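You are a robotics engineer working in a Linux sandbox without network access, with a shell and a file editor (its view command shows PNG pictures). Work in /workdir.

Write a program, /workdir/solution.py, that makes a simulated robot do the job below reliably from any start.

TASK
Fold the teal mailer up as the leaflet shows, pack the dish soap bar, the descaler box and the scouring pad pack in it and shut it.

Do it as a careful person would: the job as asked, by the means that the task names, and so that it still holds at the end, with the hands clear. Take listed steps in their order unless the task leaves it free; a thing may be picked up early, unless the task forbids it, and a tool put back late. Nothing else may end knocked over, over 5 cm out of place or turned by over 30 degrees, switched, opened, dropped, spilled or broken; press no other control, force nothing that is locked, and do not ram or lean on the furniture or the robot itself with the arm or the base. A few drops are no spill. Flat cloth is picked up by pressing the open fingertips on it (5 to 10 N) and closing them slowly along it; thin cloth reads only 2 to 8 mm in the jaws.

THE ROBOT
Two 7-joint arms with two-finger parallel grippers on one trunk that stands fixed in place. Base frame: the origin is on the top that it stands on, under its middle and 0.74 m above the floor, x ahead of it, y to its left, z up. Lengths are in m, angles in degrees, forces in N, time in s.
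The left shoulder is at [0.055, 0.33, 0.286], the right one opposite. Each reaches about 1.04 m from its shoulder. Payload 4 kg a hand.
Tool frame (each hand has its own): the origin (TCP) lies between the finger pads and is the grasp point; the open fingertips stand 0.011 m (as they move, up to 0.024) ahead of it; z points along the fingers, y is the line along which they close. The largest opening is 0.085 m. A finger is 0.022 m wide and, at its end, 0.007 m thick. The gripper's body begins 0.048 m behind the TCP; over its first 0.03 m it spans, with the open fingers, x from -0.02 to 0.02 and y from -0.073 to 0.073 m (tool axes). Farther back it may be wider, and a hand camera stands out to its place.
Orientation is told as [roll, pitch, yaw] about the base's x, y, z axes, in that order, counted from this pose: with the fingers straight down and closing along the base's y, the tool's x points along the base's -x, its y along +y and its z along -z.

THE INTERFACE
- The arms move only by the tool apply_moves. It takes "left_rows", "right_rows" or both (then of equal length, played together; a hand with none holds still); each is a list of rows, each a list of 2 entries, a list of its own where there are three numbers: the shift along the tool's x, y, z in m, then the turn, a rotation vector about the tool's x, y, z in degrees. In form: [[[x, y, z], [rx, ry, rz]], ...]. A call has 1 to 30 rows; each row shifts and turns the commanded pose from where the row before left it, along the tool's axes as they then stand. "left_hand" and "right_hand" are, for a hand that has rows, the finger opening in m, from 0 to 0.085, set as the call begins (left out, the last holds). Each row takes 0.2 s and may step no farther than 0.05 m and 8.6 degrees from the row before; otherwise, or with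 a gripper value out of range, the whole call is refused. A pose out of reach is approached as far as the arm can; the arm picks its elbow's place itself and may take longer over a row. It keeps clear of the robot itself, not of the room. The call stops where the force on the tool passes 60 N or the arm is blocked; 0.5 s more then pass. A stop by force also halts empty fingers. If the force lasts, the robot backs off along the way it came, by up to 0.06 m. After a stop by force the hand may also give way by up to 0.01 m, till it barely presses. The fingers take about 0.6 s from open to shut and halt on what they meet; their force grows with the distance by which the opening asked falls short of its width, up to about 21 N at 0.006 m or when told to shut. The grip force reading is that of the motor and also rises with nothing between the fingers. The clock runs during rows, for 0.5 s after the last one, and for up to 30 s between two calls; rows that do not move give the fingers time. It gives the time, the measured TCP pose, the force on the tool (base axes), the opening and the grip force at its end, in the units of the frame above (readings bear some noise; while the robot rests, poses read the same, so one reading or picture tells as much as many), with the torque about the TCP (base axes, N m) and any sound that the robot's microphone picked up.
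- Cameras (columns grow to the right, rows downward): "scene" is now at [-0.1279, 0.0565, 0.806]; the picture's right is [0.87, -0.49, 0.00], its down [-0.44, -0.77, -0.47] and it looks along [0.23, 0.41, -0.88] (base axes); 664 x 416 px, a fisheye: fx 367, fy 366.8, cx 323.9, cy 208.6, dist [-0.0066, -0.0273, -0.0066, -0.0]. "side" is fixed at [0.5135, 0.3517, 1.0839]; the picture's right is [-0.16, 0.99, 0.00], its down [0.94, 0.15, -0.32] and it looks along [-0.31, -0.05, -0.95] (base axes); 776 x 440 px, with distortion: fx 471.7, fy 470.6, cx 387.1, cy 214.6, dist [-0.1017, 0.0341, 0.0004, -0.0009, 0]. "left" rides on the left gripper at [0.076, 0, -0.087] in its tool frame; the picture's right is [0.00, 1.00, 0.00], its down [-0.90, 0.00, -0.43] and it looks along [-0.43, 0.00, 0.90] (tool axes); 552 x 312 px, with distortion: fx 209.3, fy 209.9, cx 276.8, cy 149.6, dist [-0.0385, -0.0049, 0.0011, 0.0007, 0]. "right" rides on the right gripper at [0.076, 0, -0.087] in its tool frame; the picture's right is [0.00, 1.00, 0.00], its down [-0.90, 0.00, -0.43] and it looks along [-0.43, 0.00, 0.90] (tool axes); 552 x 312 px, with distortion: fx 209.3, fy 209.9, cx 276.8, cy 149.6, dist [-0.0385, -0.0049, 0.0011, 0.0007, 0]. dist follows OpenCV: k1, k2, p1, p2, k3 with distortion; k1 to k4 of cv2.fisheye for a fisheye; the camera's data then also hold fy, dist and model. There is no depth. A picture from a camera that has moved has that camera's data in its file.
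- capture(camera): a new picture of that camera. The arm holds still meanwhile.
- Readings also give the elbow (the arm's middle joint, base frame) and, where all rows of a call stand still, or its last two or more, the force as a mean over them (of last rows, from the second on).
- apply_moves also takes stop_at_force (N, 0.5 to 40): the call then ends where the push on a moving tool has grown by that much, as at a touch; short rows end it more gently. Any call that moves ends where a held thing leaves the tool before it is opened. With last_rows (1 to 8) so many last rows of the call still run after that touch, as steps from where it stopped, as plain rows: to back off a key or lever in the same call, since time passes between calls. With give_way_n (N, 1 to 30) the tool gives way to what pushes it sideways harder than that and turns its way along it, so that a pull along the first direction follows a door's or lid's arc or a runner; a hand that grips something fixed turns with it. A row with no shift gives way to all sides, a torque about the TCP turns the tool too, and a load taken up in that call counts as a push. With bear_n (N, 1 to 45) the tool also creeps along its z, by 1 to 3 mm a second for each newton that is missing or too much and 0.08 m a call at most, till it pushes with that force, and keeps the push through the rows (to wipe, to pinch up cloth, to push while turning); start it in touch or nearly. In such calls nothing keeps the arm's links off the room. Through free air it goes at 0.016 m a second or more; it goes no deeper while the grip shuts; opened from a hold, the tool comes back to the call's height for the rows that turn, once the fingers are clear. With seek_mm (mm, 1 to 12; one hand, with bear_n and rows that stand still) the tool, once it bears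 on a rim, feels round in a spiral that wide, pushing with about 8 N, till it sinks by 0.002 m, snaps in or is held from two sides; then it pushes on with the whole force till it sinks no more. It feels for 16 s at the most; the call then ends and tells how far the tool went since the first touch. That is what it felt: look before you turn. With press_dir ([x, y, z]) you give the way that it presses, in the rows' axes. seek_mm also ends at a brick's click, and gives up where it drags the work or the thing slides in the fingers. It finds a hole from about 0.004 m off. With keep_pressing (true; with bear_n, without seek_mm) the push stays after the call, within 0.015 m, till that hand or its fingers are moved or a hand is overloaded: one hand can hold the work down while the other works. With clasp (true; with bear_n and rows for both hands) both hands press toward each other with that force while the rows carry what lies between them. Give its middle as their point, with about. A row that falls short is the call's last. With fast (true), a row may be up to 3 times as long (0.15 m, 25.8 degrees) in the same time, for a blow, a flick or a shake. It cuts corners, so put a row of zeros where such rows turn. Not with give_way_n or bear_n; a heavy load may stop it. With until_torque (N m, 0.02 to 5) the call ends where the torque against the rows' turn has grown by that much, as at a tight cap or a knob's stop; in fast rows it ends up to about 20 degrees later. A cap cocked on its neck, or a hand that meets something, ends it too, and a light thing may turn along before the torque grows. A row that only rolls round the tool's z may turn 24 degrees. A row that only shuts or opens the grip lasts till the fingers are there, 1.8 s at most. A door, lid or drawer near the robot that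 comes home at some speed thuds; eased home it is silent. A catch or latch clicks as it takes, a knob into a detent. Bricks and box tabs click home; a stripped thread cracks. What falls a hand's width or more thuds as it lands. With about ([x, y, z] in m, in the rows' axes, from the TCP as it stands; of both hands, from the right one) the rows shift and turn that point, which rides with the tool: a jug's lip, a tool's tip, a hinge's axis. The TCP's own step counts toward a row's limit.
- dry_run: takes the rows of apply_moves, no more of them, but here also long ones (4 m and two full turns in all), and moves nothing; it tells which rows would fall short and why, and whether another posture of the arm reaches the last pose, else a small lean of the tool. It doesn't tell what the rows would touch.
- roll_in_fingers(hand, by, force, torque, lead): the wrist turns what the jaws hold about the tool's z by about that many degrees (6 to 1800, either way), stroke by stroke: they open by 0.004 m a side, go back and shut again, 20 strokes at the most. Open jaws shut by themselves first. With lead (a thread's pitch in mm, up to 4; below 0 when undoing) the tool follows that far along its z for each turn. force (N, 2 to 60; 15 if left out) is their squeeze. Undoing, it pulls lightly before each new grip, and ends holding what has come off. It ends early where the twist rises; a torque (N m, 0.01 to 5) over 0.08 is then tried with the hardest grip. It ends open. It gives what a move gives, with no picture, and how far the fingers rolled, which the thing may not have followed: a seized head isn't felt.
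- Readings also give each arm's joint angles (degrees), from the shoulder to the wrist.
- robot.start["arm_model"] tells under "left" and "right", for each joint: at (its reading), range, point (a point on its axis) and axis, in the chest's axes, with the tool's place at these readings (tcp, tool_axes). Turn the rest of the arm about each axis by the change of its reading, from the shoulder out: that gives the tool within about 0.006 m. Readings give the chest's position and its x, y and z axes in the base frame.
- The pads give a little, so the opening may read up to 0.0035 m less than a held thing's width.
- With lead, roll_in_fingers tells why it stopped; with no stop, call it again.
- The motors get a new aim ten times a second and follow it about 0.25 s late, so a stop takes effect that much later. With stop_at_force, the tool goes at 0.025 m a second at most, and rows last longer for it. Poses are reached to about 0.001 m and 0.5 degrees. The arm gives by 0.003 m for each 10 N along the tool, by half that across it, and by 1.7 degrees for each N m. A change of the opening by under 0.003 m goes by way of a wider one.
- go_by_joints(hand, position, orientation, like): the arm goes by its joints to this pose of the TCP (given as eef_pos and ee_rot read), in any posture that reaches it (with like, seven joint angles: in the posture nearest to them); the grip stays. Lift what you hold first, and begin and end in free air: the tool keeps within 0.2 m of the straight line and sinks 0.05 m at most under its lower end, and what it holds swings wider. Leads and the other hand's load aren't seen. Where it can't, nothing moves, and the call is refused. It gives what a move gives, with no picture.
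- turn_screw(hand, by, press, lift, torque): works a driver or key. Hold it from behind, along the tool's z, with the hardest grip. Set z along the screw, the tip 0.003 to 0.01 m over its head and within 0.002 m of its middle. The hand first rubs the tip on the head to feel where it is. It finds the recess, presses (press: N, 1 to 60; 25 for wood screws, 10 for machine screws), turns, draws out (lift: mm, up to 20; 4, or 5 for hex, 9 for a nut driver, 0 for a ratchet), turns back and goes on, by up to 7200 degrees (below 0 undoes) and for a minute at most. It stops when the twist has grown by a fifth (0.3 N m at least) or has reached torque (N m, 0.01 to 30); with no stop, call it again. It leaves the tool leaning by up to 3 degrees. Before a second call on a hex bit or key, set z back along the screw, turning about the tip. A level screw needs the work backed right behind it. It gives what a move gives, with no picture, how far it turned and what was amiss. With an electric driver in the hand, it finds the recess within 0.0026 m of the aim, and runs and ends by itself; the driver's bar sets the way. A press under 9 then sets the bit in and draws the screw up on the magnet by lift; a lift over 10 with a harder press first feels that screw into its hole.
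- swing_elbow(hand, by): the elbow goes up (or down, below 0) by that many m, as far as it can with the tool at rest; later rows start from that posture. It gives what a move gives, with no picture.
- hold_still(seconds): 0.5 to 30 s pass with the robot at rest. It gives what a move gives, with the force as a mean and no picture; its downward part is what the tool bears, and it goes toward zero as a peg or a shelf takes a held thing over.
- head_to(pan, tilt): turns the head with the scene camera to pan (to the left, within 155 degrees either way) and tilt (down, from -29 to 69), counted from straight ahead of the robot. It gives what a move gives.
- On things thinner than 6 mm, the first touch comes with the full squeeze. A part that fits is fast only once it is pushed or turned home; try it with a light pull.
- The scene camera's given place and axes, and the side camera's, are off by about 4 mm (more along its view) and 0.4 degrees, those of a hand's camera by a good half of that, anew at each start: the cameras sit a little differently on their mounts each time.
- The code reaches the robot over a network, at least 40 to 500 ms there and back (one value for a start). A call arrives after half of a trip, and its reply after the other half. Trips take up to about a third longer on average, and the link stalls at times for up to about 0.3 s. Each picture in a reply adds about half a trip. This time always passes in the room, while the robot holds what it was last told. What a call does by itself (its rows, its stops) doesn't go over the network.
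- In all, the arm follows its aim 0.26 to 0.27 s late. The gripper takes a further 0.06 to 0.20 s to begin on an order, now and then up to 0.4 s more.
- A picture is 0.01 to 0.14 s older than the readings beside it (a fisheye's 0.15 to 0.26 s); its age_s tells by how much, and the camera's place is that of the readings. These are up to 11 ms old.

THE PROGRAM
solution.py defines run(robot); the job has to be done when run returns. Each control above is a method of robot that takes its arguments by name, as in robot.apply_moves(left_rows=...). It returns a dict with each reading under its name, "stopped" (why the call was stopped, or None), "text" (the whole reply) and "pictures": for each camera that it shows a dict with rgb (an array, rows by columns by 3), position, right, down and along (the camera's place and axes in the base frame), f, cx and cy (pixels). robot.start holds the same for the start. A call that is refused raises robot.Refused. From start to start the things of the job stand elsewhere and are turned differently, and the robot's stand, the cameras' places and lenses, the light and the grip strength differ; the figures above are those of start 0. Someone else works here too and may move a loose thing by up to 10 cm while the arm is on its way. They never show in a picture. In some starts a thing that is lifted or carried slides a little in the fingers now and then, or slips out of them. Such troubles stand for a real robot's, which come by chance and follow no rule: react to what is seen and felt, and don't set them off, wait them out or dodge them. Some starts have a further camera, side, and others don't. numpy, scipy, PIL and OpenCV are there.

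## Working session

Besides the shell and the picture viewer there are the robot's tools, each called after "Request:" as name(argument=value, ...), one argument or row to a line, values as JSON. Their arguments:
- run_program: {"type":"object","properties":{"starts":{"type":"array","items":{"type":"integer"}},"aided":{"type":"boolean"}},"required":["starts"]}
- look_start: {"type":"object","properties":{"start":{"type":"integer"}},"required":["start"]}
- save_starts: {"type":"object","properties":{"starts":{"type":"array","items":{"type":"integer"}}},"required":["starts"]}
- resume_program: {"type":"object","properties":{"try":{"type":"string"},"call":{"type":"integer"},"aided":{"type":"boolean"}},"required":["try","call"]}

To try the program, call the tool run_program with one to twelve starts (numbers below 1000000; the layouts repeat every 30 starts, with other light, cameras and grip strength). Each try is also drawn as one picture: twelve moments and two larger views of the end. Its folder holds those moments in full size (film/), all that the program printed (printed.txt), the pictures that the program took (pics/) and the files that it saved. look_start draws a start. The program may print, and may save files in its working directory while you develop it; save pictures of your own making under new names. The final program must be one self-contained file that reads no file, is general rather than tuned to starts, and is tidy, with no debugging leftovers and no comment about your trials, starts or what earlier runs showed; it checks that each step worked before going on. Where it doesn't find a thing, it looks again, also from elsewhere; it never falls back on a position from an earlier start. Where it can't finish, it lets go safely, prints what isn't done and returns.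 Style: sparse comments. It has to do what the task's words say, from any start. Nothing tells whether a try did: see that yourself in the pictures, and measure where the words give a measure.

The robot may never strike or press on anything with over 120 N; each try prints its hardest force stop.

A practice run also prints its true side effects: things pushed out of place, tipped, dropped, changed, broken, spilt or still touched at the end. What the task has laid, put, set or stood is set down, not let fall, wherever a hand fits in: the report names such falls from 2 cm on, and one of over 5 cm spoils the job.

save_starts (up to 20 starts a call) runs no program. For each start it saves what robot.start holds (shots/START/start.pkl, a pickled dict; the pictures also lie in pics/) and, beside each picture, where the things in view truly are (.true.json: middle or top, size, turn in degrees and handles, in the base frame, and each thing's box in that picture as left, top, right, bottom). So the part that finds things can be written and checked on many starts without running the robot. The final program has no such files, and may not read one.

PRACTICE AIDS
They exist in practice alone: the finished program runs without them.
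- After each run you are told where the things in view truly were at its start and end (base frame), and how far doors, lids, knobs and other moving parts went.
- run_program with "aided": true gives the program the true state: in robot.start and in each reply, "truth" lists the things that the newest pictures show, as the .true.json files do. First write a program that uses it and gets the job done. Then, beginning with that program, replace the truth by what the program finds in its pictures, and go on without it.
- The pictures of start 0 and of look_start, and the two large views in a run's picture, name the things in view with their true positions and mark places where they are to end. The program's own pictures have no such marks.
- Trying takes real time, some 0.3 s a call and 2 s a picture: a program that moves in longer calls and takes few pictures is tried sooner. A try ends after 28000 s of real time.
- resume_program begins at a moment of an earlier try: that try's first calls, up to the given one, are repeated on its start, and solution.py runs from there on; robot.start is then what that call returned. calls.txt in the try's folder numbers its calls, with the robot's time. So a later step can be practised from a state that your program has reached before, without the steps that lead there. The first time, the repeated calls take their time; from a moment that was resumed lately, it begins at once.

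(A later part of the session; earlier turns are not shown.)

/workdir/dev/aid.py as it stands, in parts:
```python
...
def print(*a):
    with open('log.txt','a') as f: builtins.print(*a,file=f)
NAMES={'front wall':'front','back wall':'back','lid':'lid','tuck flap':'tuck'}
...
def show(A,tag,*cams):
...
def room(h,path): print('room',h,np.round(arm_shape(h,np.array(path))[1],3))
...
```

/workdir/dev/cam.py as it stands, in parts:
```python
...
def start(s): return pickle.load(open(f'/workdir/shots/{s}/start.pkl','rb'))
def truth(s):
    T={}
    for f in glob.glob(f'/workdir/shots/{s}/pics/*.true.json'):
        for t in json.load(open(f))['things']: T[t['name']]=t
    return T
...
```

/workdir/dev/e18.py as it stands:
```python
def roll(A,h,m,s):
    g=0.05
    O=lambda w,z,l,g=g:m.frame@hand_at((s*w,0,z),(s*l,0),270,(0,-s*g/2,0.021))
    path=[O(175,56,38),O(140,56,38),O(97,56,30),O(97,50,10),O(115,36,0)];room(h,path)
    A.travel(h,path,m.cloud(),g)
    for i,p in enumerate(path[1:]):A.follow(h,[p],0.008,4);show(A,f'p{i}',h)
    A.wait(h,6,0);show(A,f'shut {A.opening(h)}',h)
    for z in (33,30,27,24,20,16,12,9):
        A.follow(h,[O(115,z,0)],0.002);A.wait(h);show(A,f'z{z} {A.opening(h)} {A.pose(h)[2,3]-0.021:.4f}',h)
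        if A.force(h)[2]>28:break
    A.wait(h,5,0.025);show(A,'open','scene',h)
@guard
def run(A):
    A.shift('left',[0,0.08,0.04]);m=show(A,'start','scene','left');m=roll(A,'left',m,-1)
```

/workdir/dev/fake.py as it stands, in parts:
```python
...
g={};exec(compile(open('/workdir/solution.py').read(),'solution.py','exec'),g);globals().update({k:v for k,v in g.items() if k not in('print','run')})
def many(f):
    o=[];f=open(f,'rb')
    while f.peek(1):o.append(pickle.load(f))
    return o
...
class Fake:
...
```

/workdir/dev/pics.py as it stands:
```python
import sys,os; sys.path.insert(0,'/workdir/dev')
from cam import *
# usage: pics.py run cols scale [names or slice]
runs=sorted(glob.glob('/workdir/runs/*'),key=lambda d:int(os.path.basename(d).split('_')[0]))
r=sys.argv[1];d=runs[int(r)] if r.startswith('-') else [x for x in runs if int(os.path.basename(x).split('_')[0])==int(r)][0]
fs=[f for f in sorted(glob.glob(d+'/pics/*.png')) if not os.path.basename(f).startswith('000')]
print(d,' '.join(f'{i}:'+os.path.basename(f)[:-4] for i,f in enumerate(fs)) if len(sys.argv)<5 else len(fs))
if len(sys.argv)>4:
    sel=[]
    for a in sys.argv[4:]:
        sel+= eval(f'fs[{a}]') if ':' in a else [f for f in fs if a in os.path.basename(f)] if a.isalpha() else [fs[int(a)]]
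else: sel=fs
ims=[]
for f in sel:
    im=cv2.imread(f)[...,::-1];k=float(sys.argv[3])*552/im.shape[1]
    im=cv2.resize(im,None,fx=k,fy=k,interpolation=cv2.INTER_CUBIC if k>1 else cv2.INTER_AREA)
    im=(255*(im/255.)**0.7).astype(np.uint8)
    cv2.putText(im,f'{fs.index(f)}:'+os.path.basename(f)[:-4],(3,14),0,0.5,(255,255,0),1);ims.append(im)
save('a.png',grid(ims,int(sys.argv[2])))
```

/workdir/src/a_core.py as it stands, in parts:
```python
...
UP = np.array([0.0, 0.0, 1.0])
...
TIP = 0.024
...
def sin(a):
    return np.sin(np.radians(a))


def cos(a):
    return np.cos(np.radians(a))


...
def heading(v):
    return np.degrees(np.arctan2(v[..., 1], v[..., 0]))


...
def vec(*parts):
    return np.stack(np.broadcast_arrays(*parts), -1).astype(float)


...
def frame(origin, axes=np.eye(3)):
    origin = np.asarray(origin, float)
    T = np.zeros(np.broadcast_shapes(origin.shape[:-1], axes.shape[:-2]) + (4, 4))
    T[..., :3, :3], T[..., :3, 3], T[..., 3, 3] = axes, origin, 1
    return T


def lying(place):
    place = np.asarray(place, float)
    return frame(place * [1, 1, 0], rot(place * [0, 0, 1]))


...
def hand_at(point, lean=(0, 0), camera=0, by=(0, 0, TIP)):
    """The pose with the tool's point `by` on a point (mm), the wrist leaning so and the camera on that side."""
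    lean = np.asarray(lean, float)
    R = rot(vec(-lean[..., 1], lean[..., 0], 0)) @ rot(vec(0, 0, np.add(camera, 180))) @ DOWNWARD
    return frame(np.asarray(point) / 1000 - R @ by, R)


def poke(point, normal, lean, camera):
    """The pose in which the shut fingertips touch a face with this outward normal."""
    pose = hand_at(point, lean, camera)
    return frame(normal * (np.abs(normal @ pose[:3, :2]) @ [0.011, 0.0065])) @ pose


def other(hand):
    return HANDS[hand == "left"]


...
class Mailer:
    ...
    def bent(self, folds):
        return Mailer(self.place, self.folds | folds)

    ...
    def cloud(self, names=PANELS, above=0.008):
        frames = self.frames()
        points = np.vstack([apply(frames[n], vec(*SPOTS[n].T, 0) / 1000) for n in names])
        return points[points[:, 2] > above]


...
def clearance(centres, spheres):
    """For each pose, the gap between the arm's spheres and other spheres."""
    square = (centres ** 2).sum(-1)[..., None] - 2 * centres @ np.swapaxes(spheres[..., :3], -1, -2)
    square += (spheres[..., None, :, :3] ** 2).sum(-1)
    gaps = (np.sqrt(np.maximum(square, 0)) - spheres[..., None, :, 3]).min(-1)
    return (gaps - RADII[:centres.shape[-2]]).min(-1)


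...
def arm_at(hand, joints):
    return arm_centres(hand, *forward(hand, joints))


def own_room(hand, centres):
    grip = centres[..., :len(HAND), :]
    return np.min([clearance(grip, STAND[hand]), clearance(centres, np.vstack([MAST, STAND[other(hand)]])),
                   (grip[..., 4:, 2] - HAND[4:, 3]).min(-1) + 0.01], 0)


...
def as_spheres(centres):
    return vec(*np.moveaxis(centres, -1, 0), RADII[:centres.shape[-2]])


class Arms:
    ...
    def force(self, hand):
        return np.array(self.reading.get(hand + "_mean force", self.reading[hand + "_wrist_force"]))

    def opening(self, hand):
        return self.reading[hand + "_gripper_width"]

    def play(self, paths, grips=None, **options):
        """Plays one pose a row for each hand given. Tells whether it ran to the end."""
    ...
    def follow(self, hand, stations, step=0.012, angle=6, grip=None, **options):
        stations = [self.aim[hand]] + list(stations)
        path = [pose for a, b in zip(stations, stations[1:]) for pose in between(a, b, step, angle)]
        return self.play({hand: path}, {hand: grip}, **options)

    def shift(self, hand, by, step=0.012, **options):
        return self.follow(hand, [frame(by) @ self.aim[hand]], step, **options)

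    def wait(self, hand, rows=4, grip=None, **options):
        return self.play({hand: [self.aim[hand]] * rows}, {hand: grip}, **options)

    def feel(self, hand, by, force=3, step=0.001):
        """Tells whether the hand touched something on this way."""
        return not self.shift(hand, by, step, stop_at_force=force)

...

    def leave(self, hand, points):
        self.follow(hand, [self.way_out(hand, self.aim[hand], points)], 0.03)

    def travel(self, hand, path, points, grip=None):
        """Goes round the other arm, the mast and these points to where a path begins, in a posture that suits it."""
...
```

View /workdir/v/a.png

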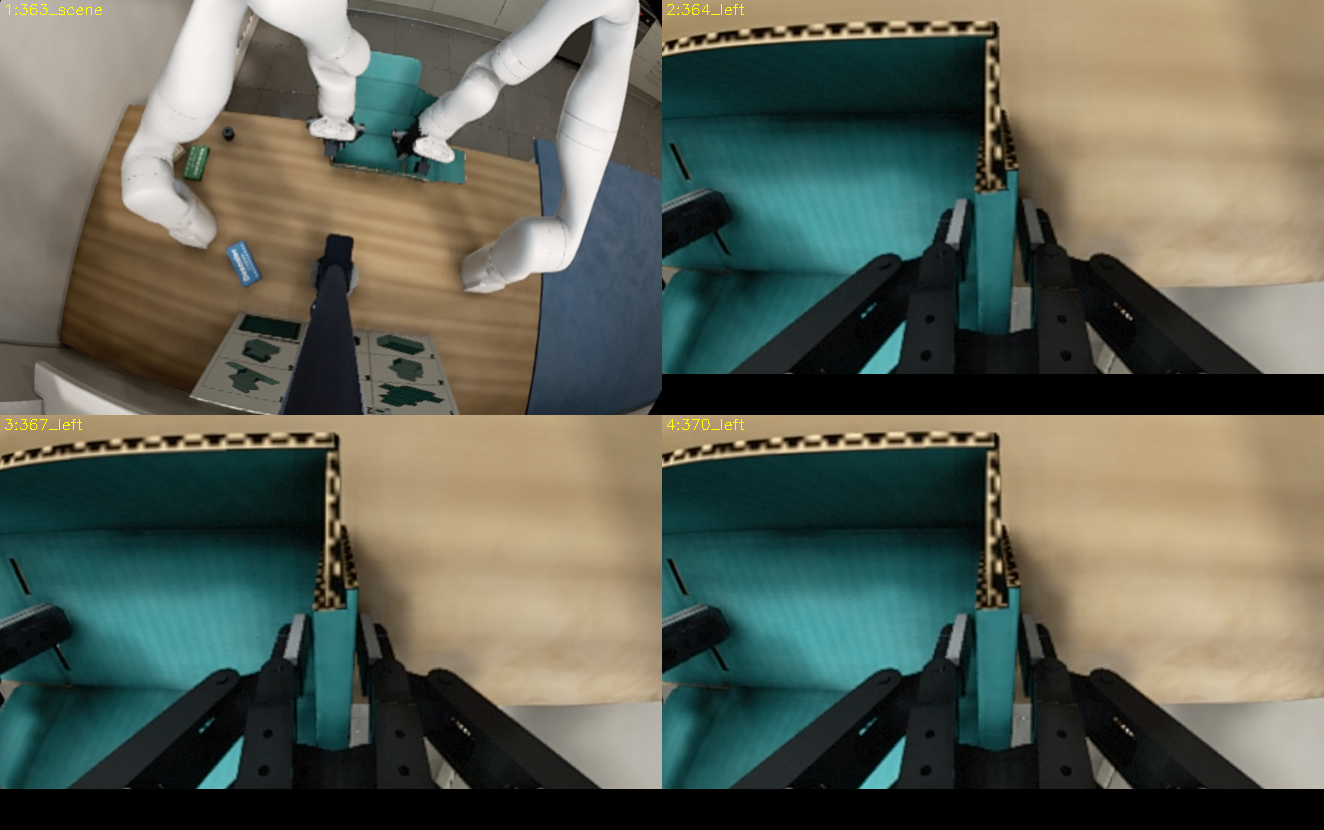

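```bash
cd /workdir
python3 - <<'E'
s=open('/workdir/src/a_core.py').read()
s=s.replace('''    def leave(self, hand, points):
''','''    def ease(self, hand):
        """Takes a downward push off."""
        for _ in range(4):
            push = self.force(hand)[2]
            if push < 4:
                break
            self.aim[hand] = self.pose(hand)
            self.shift(hand, UP * min(0.0004 * push + 0.002, 0.014), 0.007)
            self.aim[hand] = self.pose(hand)

    def leave(self, hand, points):
        self.ease(hand)
''')
open('/workdir/src/a_core.py','w').write(s)
E
cat > dev/steps.py <<'E'
def ear_path(s,sv,wall,top=125):
    def pose(fold,r=37,z=28):
        tilt=np.interp(fold,[0,40,90,150],[wall,88,88,75]);n=vec(s*sin(fold),sv*cos(fold),0);az=np.interp(fold,[0,60],[12,0])
        point=vec(s*(90+r*cos(fold)),sv*(52.5+z*cos(tilt)/sin(tilt)-r*sin(fold)),z)+1.5*n
        return poke(point,n,(58*s*cos(az),58*sin(az)),270) if sv>0 else poke(point,n,15*n[:2],heading(n)+180)
    path=[pose(-28,42)]+[pose(a) for a in np.linspace(-15,top,15)]
    return np.array(path+[frame([s*0.07,0,0.02])@path[-1]])
def raise_path(s,lean=30):
    F=lambda w,z,l=0:hand_at((s*w,-8,z),(s*l,0),90-90*s,(-0.011,0,TIP))
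    P=lambda r,a:F(93.4+r*cos(a),1.5+r*sin(a),lean)
    G=lambda w,z,l:hand_at((s*w,-4,z),(s*l,0),90-90*s,(0.011,0,TIP))
    up=[F(250,8),F(243,0),F(242,0),F(241.5,2),F(240.5,6),F(239,12)]+[F(173.1+70*cos(a)+1.5*sin(a),58*sin(a)) for a in range(25,86,10)]
    lift=[F(182,50,20),F(179,14,lean)]+[P(85,a) for a in(12,20,30,40,50,60)]+[P(72,62),P(60,70),P(60,80),P(60,88)]
    roll=[F(106,80,20),G(110,114,15),G(80,114,8),G(62,100,0),G(48,80,0),G(54,58,0),G(65,38,-4),G(76,30,-7),G(84,28,-8)]
    out=[G(65,38,-4),G(54,58,0),G(52,80,0),G(60,115,0)]
    return [np.array(x) for x in(up,lift,roll,out)]
def lock_path(s):
    O=lambda w,z,l:hand_at((s*w,0,z),(s*l,0),270,(0,-s*0.025,0.021))
    return np.array([O(175,56,38),O(140,56,38),O(97,56,30),O(97,50,10),O(115,36,0),O(115,14,0)])
def ear(A,h,m,s,sv):
    P=m.frame@ear_path(s,sv,m.folds['back' if sv>0 else 'front']);room(h,P[::3])
    A.travel(h,P,m.cloud(),0);A.follow(h,P[1:-1],0.02,8);A.wait(h,8);show(A,'dwell');A.follow(h,P[-1:]);return show(A,'ear','scene',h)
def side(A,h,m,s):
    up,lift,roll,out=(m.frame@x for x in raise_path(s));P=np.vstack([up,lift,roll]);room(h,P[::3])
    A.travel(h,P,m.cloud(),0);A.feel(h,-UP*0.01);A.feel(h,m.axes@[-s*0.012,0,0],4)
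    d=frame((A.aim[h]-up[1])[:3,3]);print(np.round(d[:3,3]*1000,1))
    A.play({h:d@up[2:]});A.follow(h,d@lift);A.wait(h,5);show(A,'in','scene')
    A.follow(h,roll,0.01,4);A.wait(h,8);show(A,'rolled',h);A.follow(h,out);return show(A,'out','scene',h)
def lock(A,h,m,s):
    P=m.frame@lock_path(s);room(h,P);A.travel(h,P,m.bent({('side',s):50,('top',s):35,('inner',s):70}).cloud(),0.05);A.follow(h,P[1:-1],0.01,4)
    A.wait(h,4,0.011);A.follow(h,P[-1:],0.005);show(A,f'low {A.opening(h)}',h)
    for n,g in((20,None),(35,None),(35,0.025)):A.wait(h,10,g,bear_n=n);show(A,f'press {n} {A.pose(h)[2,3]-0.024:.4f}',h)
    A.ease(h);A.shift(h,UP*0.08,0.02);return show(A,'locked','scene',h)
def upright(A,h,m,sv,u=0):
    n=vec(0,sv,0);P=m.frame@np.array([poke((u,sv*v,55),n,(0,sv*(40 if sv>0 else 10)),90*sv) for v in(92,52)]);room(h,P)
    A.travel(h,P,m.cloud(),0);A.follow(h,P[1:],0.006);A.wait(h);show(A,'pushed','scene',h);A.follow(h,P[:1]);return show(A,'upright','scene',h)
E
sed -i 's#dev/aid.py dev/$1.py#dev/aid.py dev/steps.py dev/$1.py#' dev/mk
cat > dev/e21.py <<'E'
@guard
def run(A):
    m=show(A,'start','scene','left')
    m=upright(A,'left',m,-1,-40);m=upright(A,'left',m,1,-30)
    A.travel('right',[m.frame@hand_at((200,60,120),(0,0),0)],m.cloud())
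    G=lambda z:hand_at((-90,-10,z),(0,0),270);place=(0.32,0.04,-90);P=lying(np.linspace(m.place,place,8))@G(45)
    A.travel('left',[m.frame@G(90),*P],m.cloud(),0.03);A.follow('left',P[:1]);A.wait('left',4,0);A.play({'left':P});m=show(A,'moved','scene')
    m=ear(A,'right',m,1,1);m=ear(A,'right',m,1,-1);m=side(A,'right',m,1);m=lock(A,'right',m,1)
E
dev/mk e21; python3 dev/fake.py 35 end
```

```text
room left [0.062 0.078]
room left [0.033 0.047]
room right [0.024 0.024 0.024 0.024 0.024 0.024]
room right [-0.017 -0.055 -0.054 -0.018  0.033  0.079]
Trouble('the right arm fell short of its aim') [('run', 502), ('ear', 480), ('travel', 401), ('follow', 318), ('play', 310)]
1.1 s
```

```bash
cd /workdir && sed -i 's/place=(0.32,0.04,-90)/place=(0.315,0.11,-75)/' dev/e21.py; dev/mk e21; python3 dev/fake.py 35 end
```

```text
room left [0.062 0.078]
room left [0.033 0.047]
room right [0.024 0.024 0.024 0.024 0.024 0.024]
room right [-0.017 -0.055 -0.054 -0.018  0.033  0.079]
Trouble('the right arm fell short of its aim') [('run', 502), ('ear', 480), ('travel', 401), ('follow', 318), ('play', 310)]
0.8 s
```

```bash
cd /workdir && cat >> dev/aid.py <<'E'
def fake(A,m):
    if type(A.robot._r).__name__=='Fake':
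        A.robot._r.r['truth']=[dict(name='teal mailer',centre=[*m.place[:2],0],yaw=m.place[2],tilt=0)]+[dict(name='teal mailer '+k,now=m.folds[n]) for k,n in NAMES.items()]
E
sed -i "s/place=(0.315,0.11,-75)/place=(0.32,0.05,-90);fake(A,m.moved(place))/" dev/e21.py; dev/mk e21; python3 dev/fake.py 35 end
```

```text
room left [0.062 0.078]
room left [0.033 0.047]
room right [0.024 0.024 0.024 0.024 0.024 0.024]
room right [0.064 0.023 0.008 0.029 0.075 0.098]
room right [0.01  0.01  0.01  0.01  0.01  0.004 0.012 0.021 0.03  0.072 0.044 0.03 ]
[ 0.  5. -2.]
room right [0.015 0.02  0.053 0.046 0.01  0.01 ]
1.4 s
```

Request:
resume_program(
  try="035_start20",
  call=310,
  aided=true,
)

```text
start 20: the program ran to its end; ended at 624 s after 4 calls; force stops 0; side effects: sink parcel is still touched; picture: runs/036_start20/film.png
truly, at the start (base frame, m): teal mailer middle [0.253, -0.019, 0.002], turned 93.0 degrees; dish soap bar middle [0.254, 0.475, 0.009], turned 57.0 degrees; teal mailer inside top [0.249, -0.02, 0.003], turned 93.0 degrees; descaler box middle [-0.003, 0.202, 0.008], turned 38.0 degrees; scouring pad pack middle [0.221, 0.384, 0.008], turned -179.0 degrees; teal mailer front wall middle [0.342, -0.015, 0.002], turned to -0.0 degrees (shut 90.0, open 0.0); teal mailer right front ear middle [0.335, 0.098, 0.002], turned to -0.0 degrees (shut 90.0, open 0.0); teal mailer left front ear middle [0.346, -0.128, 0.002], turned to -0.0 degrees (shut 90.0, open 0.0); teal mailer right outer wall middle [0.247, 0.11, 0.002], turned to -0.0 degrees (shut 90.0, open 0.0); teal mailer right wall top middle [0.245, 0.15, 0.002], turned to 0.0 degrees (shut 90.0, open 0.0); teal mailer left outer wall middle [0.26, -0.149,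 0.002], turned to -0.0 degrees (shut 90.0, open 0.0); teal mailer back wall middle [0.164, -0.024, 0.002], turned to -0.0 degrees (shut 90.0, open 0.0); teal mailer right inner wall middle [0.243, 0.189, 0.002], turned to 0.0 degrees (shut 90.0, open 0.0); teal mailer right back ear middle [0.16, 0.089, 0.002], turned to 0.0 degrees (shut 90.0, open 0.0); teal mailer left wall top middle [0.262, -0.189, 0.002], turned to 0.0 degrees (shut 90.0, open 0.0); teal mailer left back ear middle [0.171, -0.137, 0.002], turned to 0.0 degrees (shut 90.0, open 0.0)
truly, at the end (base frame, m): teal mailer middle [0.321, -0.042, 0.002], turned -89.0 degrees; dish soap bar middle [0.254, 0.475, 0.009], turned 57.0 degrees; teal mailer inside top [0.325, -0.041, 0.003], turned -89.0 degrees; descaler box middle [-0.003, 0.202, 0.008], turned 38.0 degrees; scouring pad pack middle [0.221, 0.384, 0.008], turned -179.0 degrees; teal mailer right outer wall middle [0.322, -0.172, 0.002], turned to 0.4 degrees (shut 90.0, open 0.0); teal mailer right front ear middle [0.255, -0.156, 0.033], turned to -5.3 degrees (shut 90.0, open 0.0); teal mailer left wall top middle [0.319, 0.049, 0.075], turned to 80.3 degrees (shut 90.0, open 0.0); teal mailer right back ear middle [0.39, -0.154, 0.033], turned to -1.0 degrees (shut 90.0, open 0.0); teal mailer right wall top middle [0.323, -0.211, 0.002], turned to 0.3 degrees (shut 90.0, open 0.0); teal mailer left lid wing middle [0.408, 0.069, 0.118], turned to 0.1 degrees (shut 90.0, open 0.0); teal mailer front wall middle [0.254, -0.042, 0.035], turned to 67.9 degrees (shut 90.0, open 0.0); teal mailer back wall middle [0.388, -0.041, 0.035], turned to 65.6 degrees (shut 90.0, open 0.0); teal mailer left inner wall middle [0.319, 0.045, 0.04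], turned to 99.1 degrees (shut 90.0, open 0.0); teal mailer left outer wall middle [0.319, 0.052, 0.038], turned to 89.3 degrees (shut 90.0, open 0.0); teal mailer left front ear middle [0.275, 0.048, 0.043], turned to 89.2 degrees (shut 90.0, open 0.0)
truly, parts that move: teal mailer front wall turns from 90 (shut) to 0 (open) degrees: -0 at the start, -0 to 68.4 on the way, 67.9 at the end; teal mailer right front ear turns from 90 (shut) to 0 (open) degrees: -0 at the start, -5.4 to -0 on the way, -5.3 at the end; teal mailer left front ear turns from 90 (shut) to 0 (open) degrees: -0 at the start, -0 to 90.3 on the way, 89.2 at the end; teal mailer right outer wall turns from 90 (shut) to 0 (open) degrees: -0 at the start, -0 to 0.4 on the way, 0.4 at the end; teal mailer right wall top turns from 90 (shut) to 0 (open) degrees: 0 at the start, 0 to 0.3 on the way, 0.3 at the end; teal mailer left outer wall turns from 90 (shut) to 0 (open) degrees: -0 at the start, -0 to 89.9 on the way, 89.3 at the end; teal mailer back wall turns from 90 (shut) to 0 (open) degrees: -0 at the start, -0 to 65.6 on the way, 65.6 at the end; teal mailer right inner wall turns from 90 (shut) to 0 (open) degrees: 0 at the start, 0 to 0 on the way, 0 at the end
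```

```bash
cd /workdir && dev/log | grep -v '^room'; python3 dev/pics.py -1 2 1.2 -4:
```

```text
/workdir/runs/036_start20 313 623.4 s apply_moves
start #2 t622 L0.8,-0.1,0.2 R-1.0,-0.8,34.4 M321,-42,-89 fr=68 fe+=-5 fe-=89 be-=89 s-=89 t-=80 i-=99
Trouble("the left arm can't go there: it found no way there; nothing moved") [('run', 501), ('upright', 497), ('travel', 398), ('swing', 336)]
/workdir/runs/036_start20 2
```

```bash
cd /workdir && python3 - <<'E'
import sys;sys.path.insert(0,'/workdir/dev')
from fake import *
d='/workdir/runs/036_start20';os.chdir('/tmp/fk')
old=Fake.go_by_joints;n=[0]
def gj(s,hand,position,orientation,like):
    n[0]+=1
    if n[0]<3:
        q=s.r[hand+'_joint angles'];C=arm_at(hand,np.linspace(q,like,9));print(np.round(q),np.round(like));print(np.round(C[:,0].T,3))
        print(np.round(clearance(C,as_spheres(arm_at(other(hand),s.r[other(hand)+'_joint angles']))),3),np.round(own_room(hand,C),3))
    return old(s,hand,position,orientation,like)
Fake.go_by_joints=gj
g['run'](Fake(many(d+'/start.pkl')[0],many(d+'/truth.pkl')[0]))
print(many(d+'/readings.pkl')[-1]['left_joint angles'])
E
```

```text
[ 77.  26.  40. 112. 158. -50. -26.] [ 71.  12.  14. 118.  65. -10.  17.]
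[[ 0.318  0.307  0.302  0.302  0.306  0.314  0.324  0.332  0.336]
 [ 0.05  -0.016 -0.073 -0.12  -0.156 -0.18  -0.193 -0.197 -0.193]
 [ 0.138  0.148  0.169  0.197  0.228  0.258  0.284  0.304  0.316]]
[0.318 0.296 0.258 0.221 0.188 0.161 0.142 0.131 0.127] [0.06  0.064 0.069 0.075 0.081 0.088 0.095 0.103 0.109]
[ 71.  12.  14. 118.  65. -10.  17.] [ 79.  23.   0. 123.  18.  34.  86.]
[[ 0.336  0.334  0.326  0.314  0.297  0.276  0.249  0.218  0.184]
 [-0.193 -0.183 -0.17  -0.151 -0.129 -0.103 -0.073 -0.039 -0.004]
 [ 0.316  0.287  0.256  0.224  0.192  0.163  0.136  0.114  0.097]]
[0.127 0.132 0.146 0.166 0.193 0.216 0.236 0.242 0.243] [0.109 0.104 0.098 0.091 0.085 0.079 0.073 0.066 0.036]
[77.2, 24.5, 40.6, 113.0, 159.2, -49.8, -26.3]solution.py:465: RuntimeWarning: divide by zero encountered in scalar divide
  point=vec(s*(90+r*cos(fold)),sv*(52.5+z*cos(tilt)/sin(tilt)-r*sin(fold)),z)+1.5*n
solution.py:89: RuntimeWarning: invalid value encountered in matmul
  return frame(normal * (np.abs(normal @ pose[:3, :2]) @ [0.011, 0.0065])) @ pose
```

```bash
cd /workdir && ls . dev src runs | head -150 && wc src/*.py dev/*.py
```

```text
.:
dev
pics
runs
shots
solution.py
src
start0
v

dev:
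aid.py
cam.py
e1.py
e10.py
e11.py
e12.py
e13.py
e14.py
e15.py
e16.py
e17.py
e18.py
e19.py
e2.py
e20.py
e21.py
e3.py
e4.py
e5.py
e6.py
e7.py
e8.py
e9.py
fake.py
kin.py
lay.py
lib0.py
lib1.py
log
mk
old_aid.py
old_core.py
pics.py
steps.py
summ.py

runs:
003_start3
004_start3
005_start20
006_start20
007_start3
008_start3
009_start3
010_start3
011_start3
012_start3
013_start20
014_start20
015_start20
016_start20
017_start20
018_start20
019_start20
020_start20
021_start20
022_start20
023_start20
024_start20
025_start20
026_start20
027_start20
028_start20
029_start20
030_start20
031_start20
032_start20
033_start20
034_start20
035_start20
036_start20

src:
a_core.py
  401  2121 17198 src/a_core.py
   60   275  4094 dev/aid.py
   35    93  1876 dev/cam.py
   15    39   800 dev/e1.py
   18    67  1331 dev/e10.py
   18    55  1273 dev/e11.py
   26    63  1602 dev/e12.py
   14    34   889 dev/e13.py
   16    35   883 dev/e14.py
   14    23   768 dev/e15.py
   12    23   694 dev/e16.py
   13    25   611 dev/e17.py
   14    27   693 dev/e18.py
    8    18   322 dev/e19.py
   20    33  1000 dev/e2.py
    6    10   203 dev/e20.py
    8    10   561 dev/e21.py
   12    32   744 dev/e3.py
   32    69  2393 dev/e4.py
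    9    20   712 dev/e5.py
   17    48  1073 dev/e6.py
   12    30   621 dev/e7.py
   18    54  1489 dev/e8.py
   14    32  1049 dev/e9.py
   36   111  2229 dev/fake.py
   32    64  1620 dev/kin.py
   22    77  1695 dev/lay.py
   91   321  4900 dev/lib0.py
   66   219  4194 dev/lib1.py
   50   242  3444 dev/old_aid.py
  343  1903 14879 dev/old_core.py
   19    90  1111 dev/pics.py
   36    94  2812 dev/steps.py
    9    37   650 dev/summ.py
 1516  6394 80413 total
```

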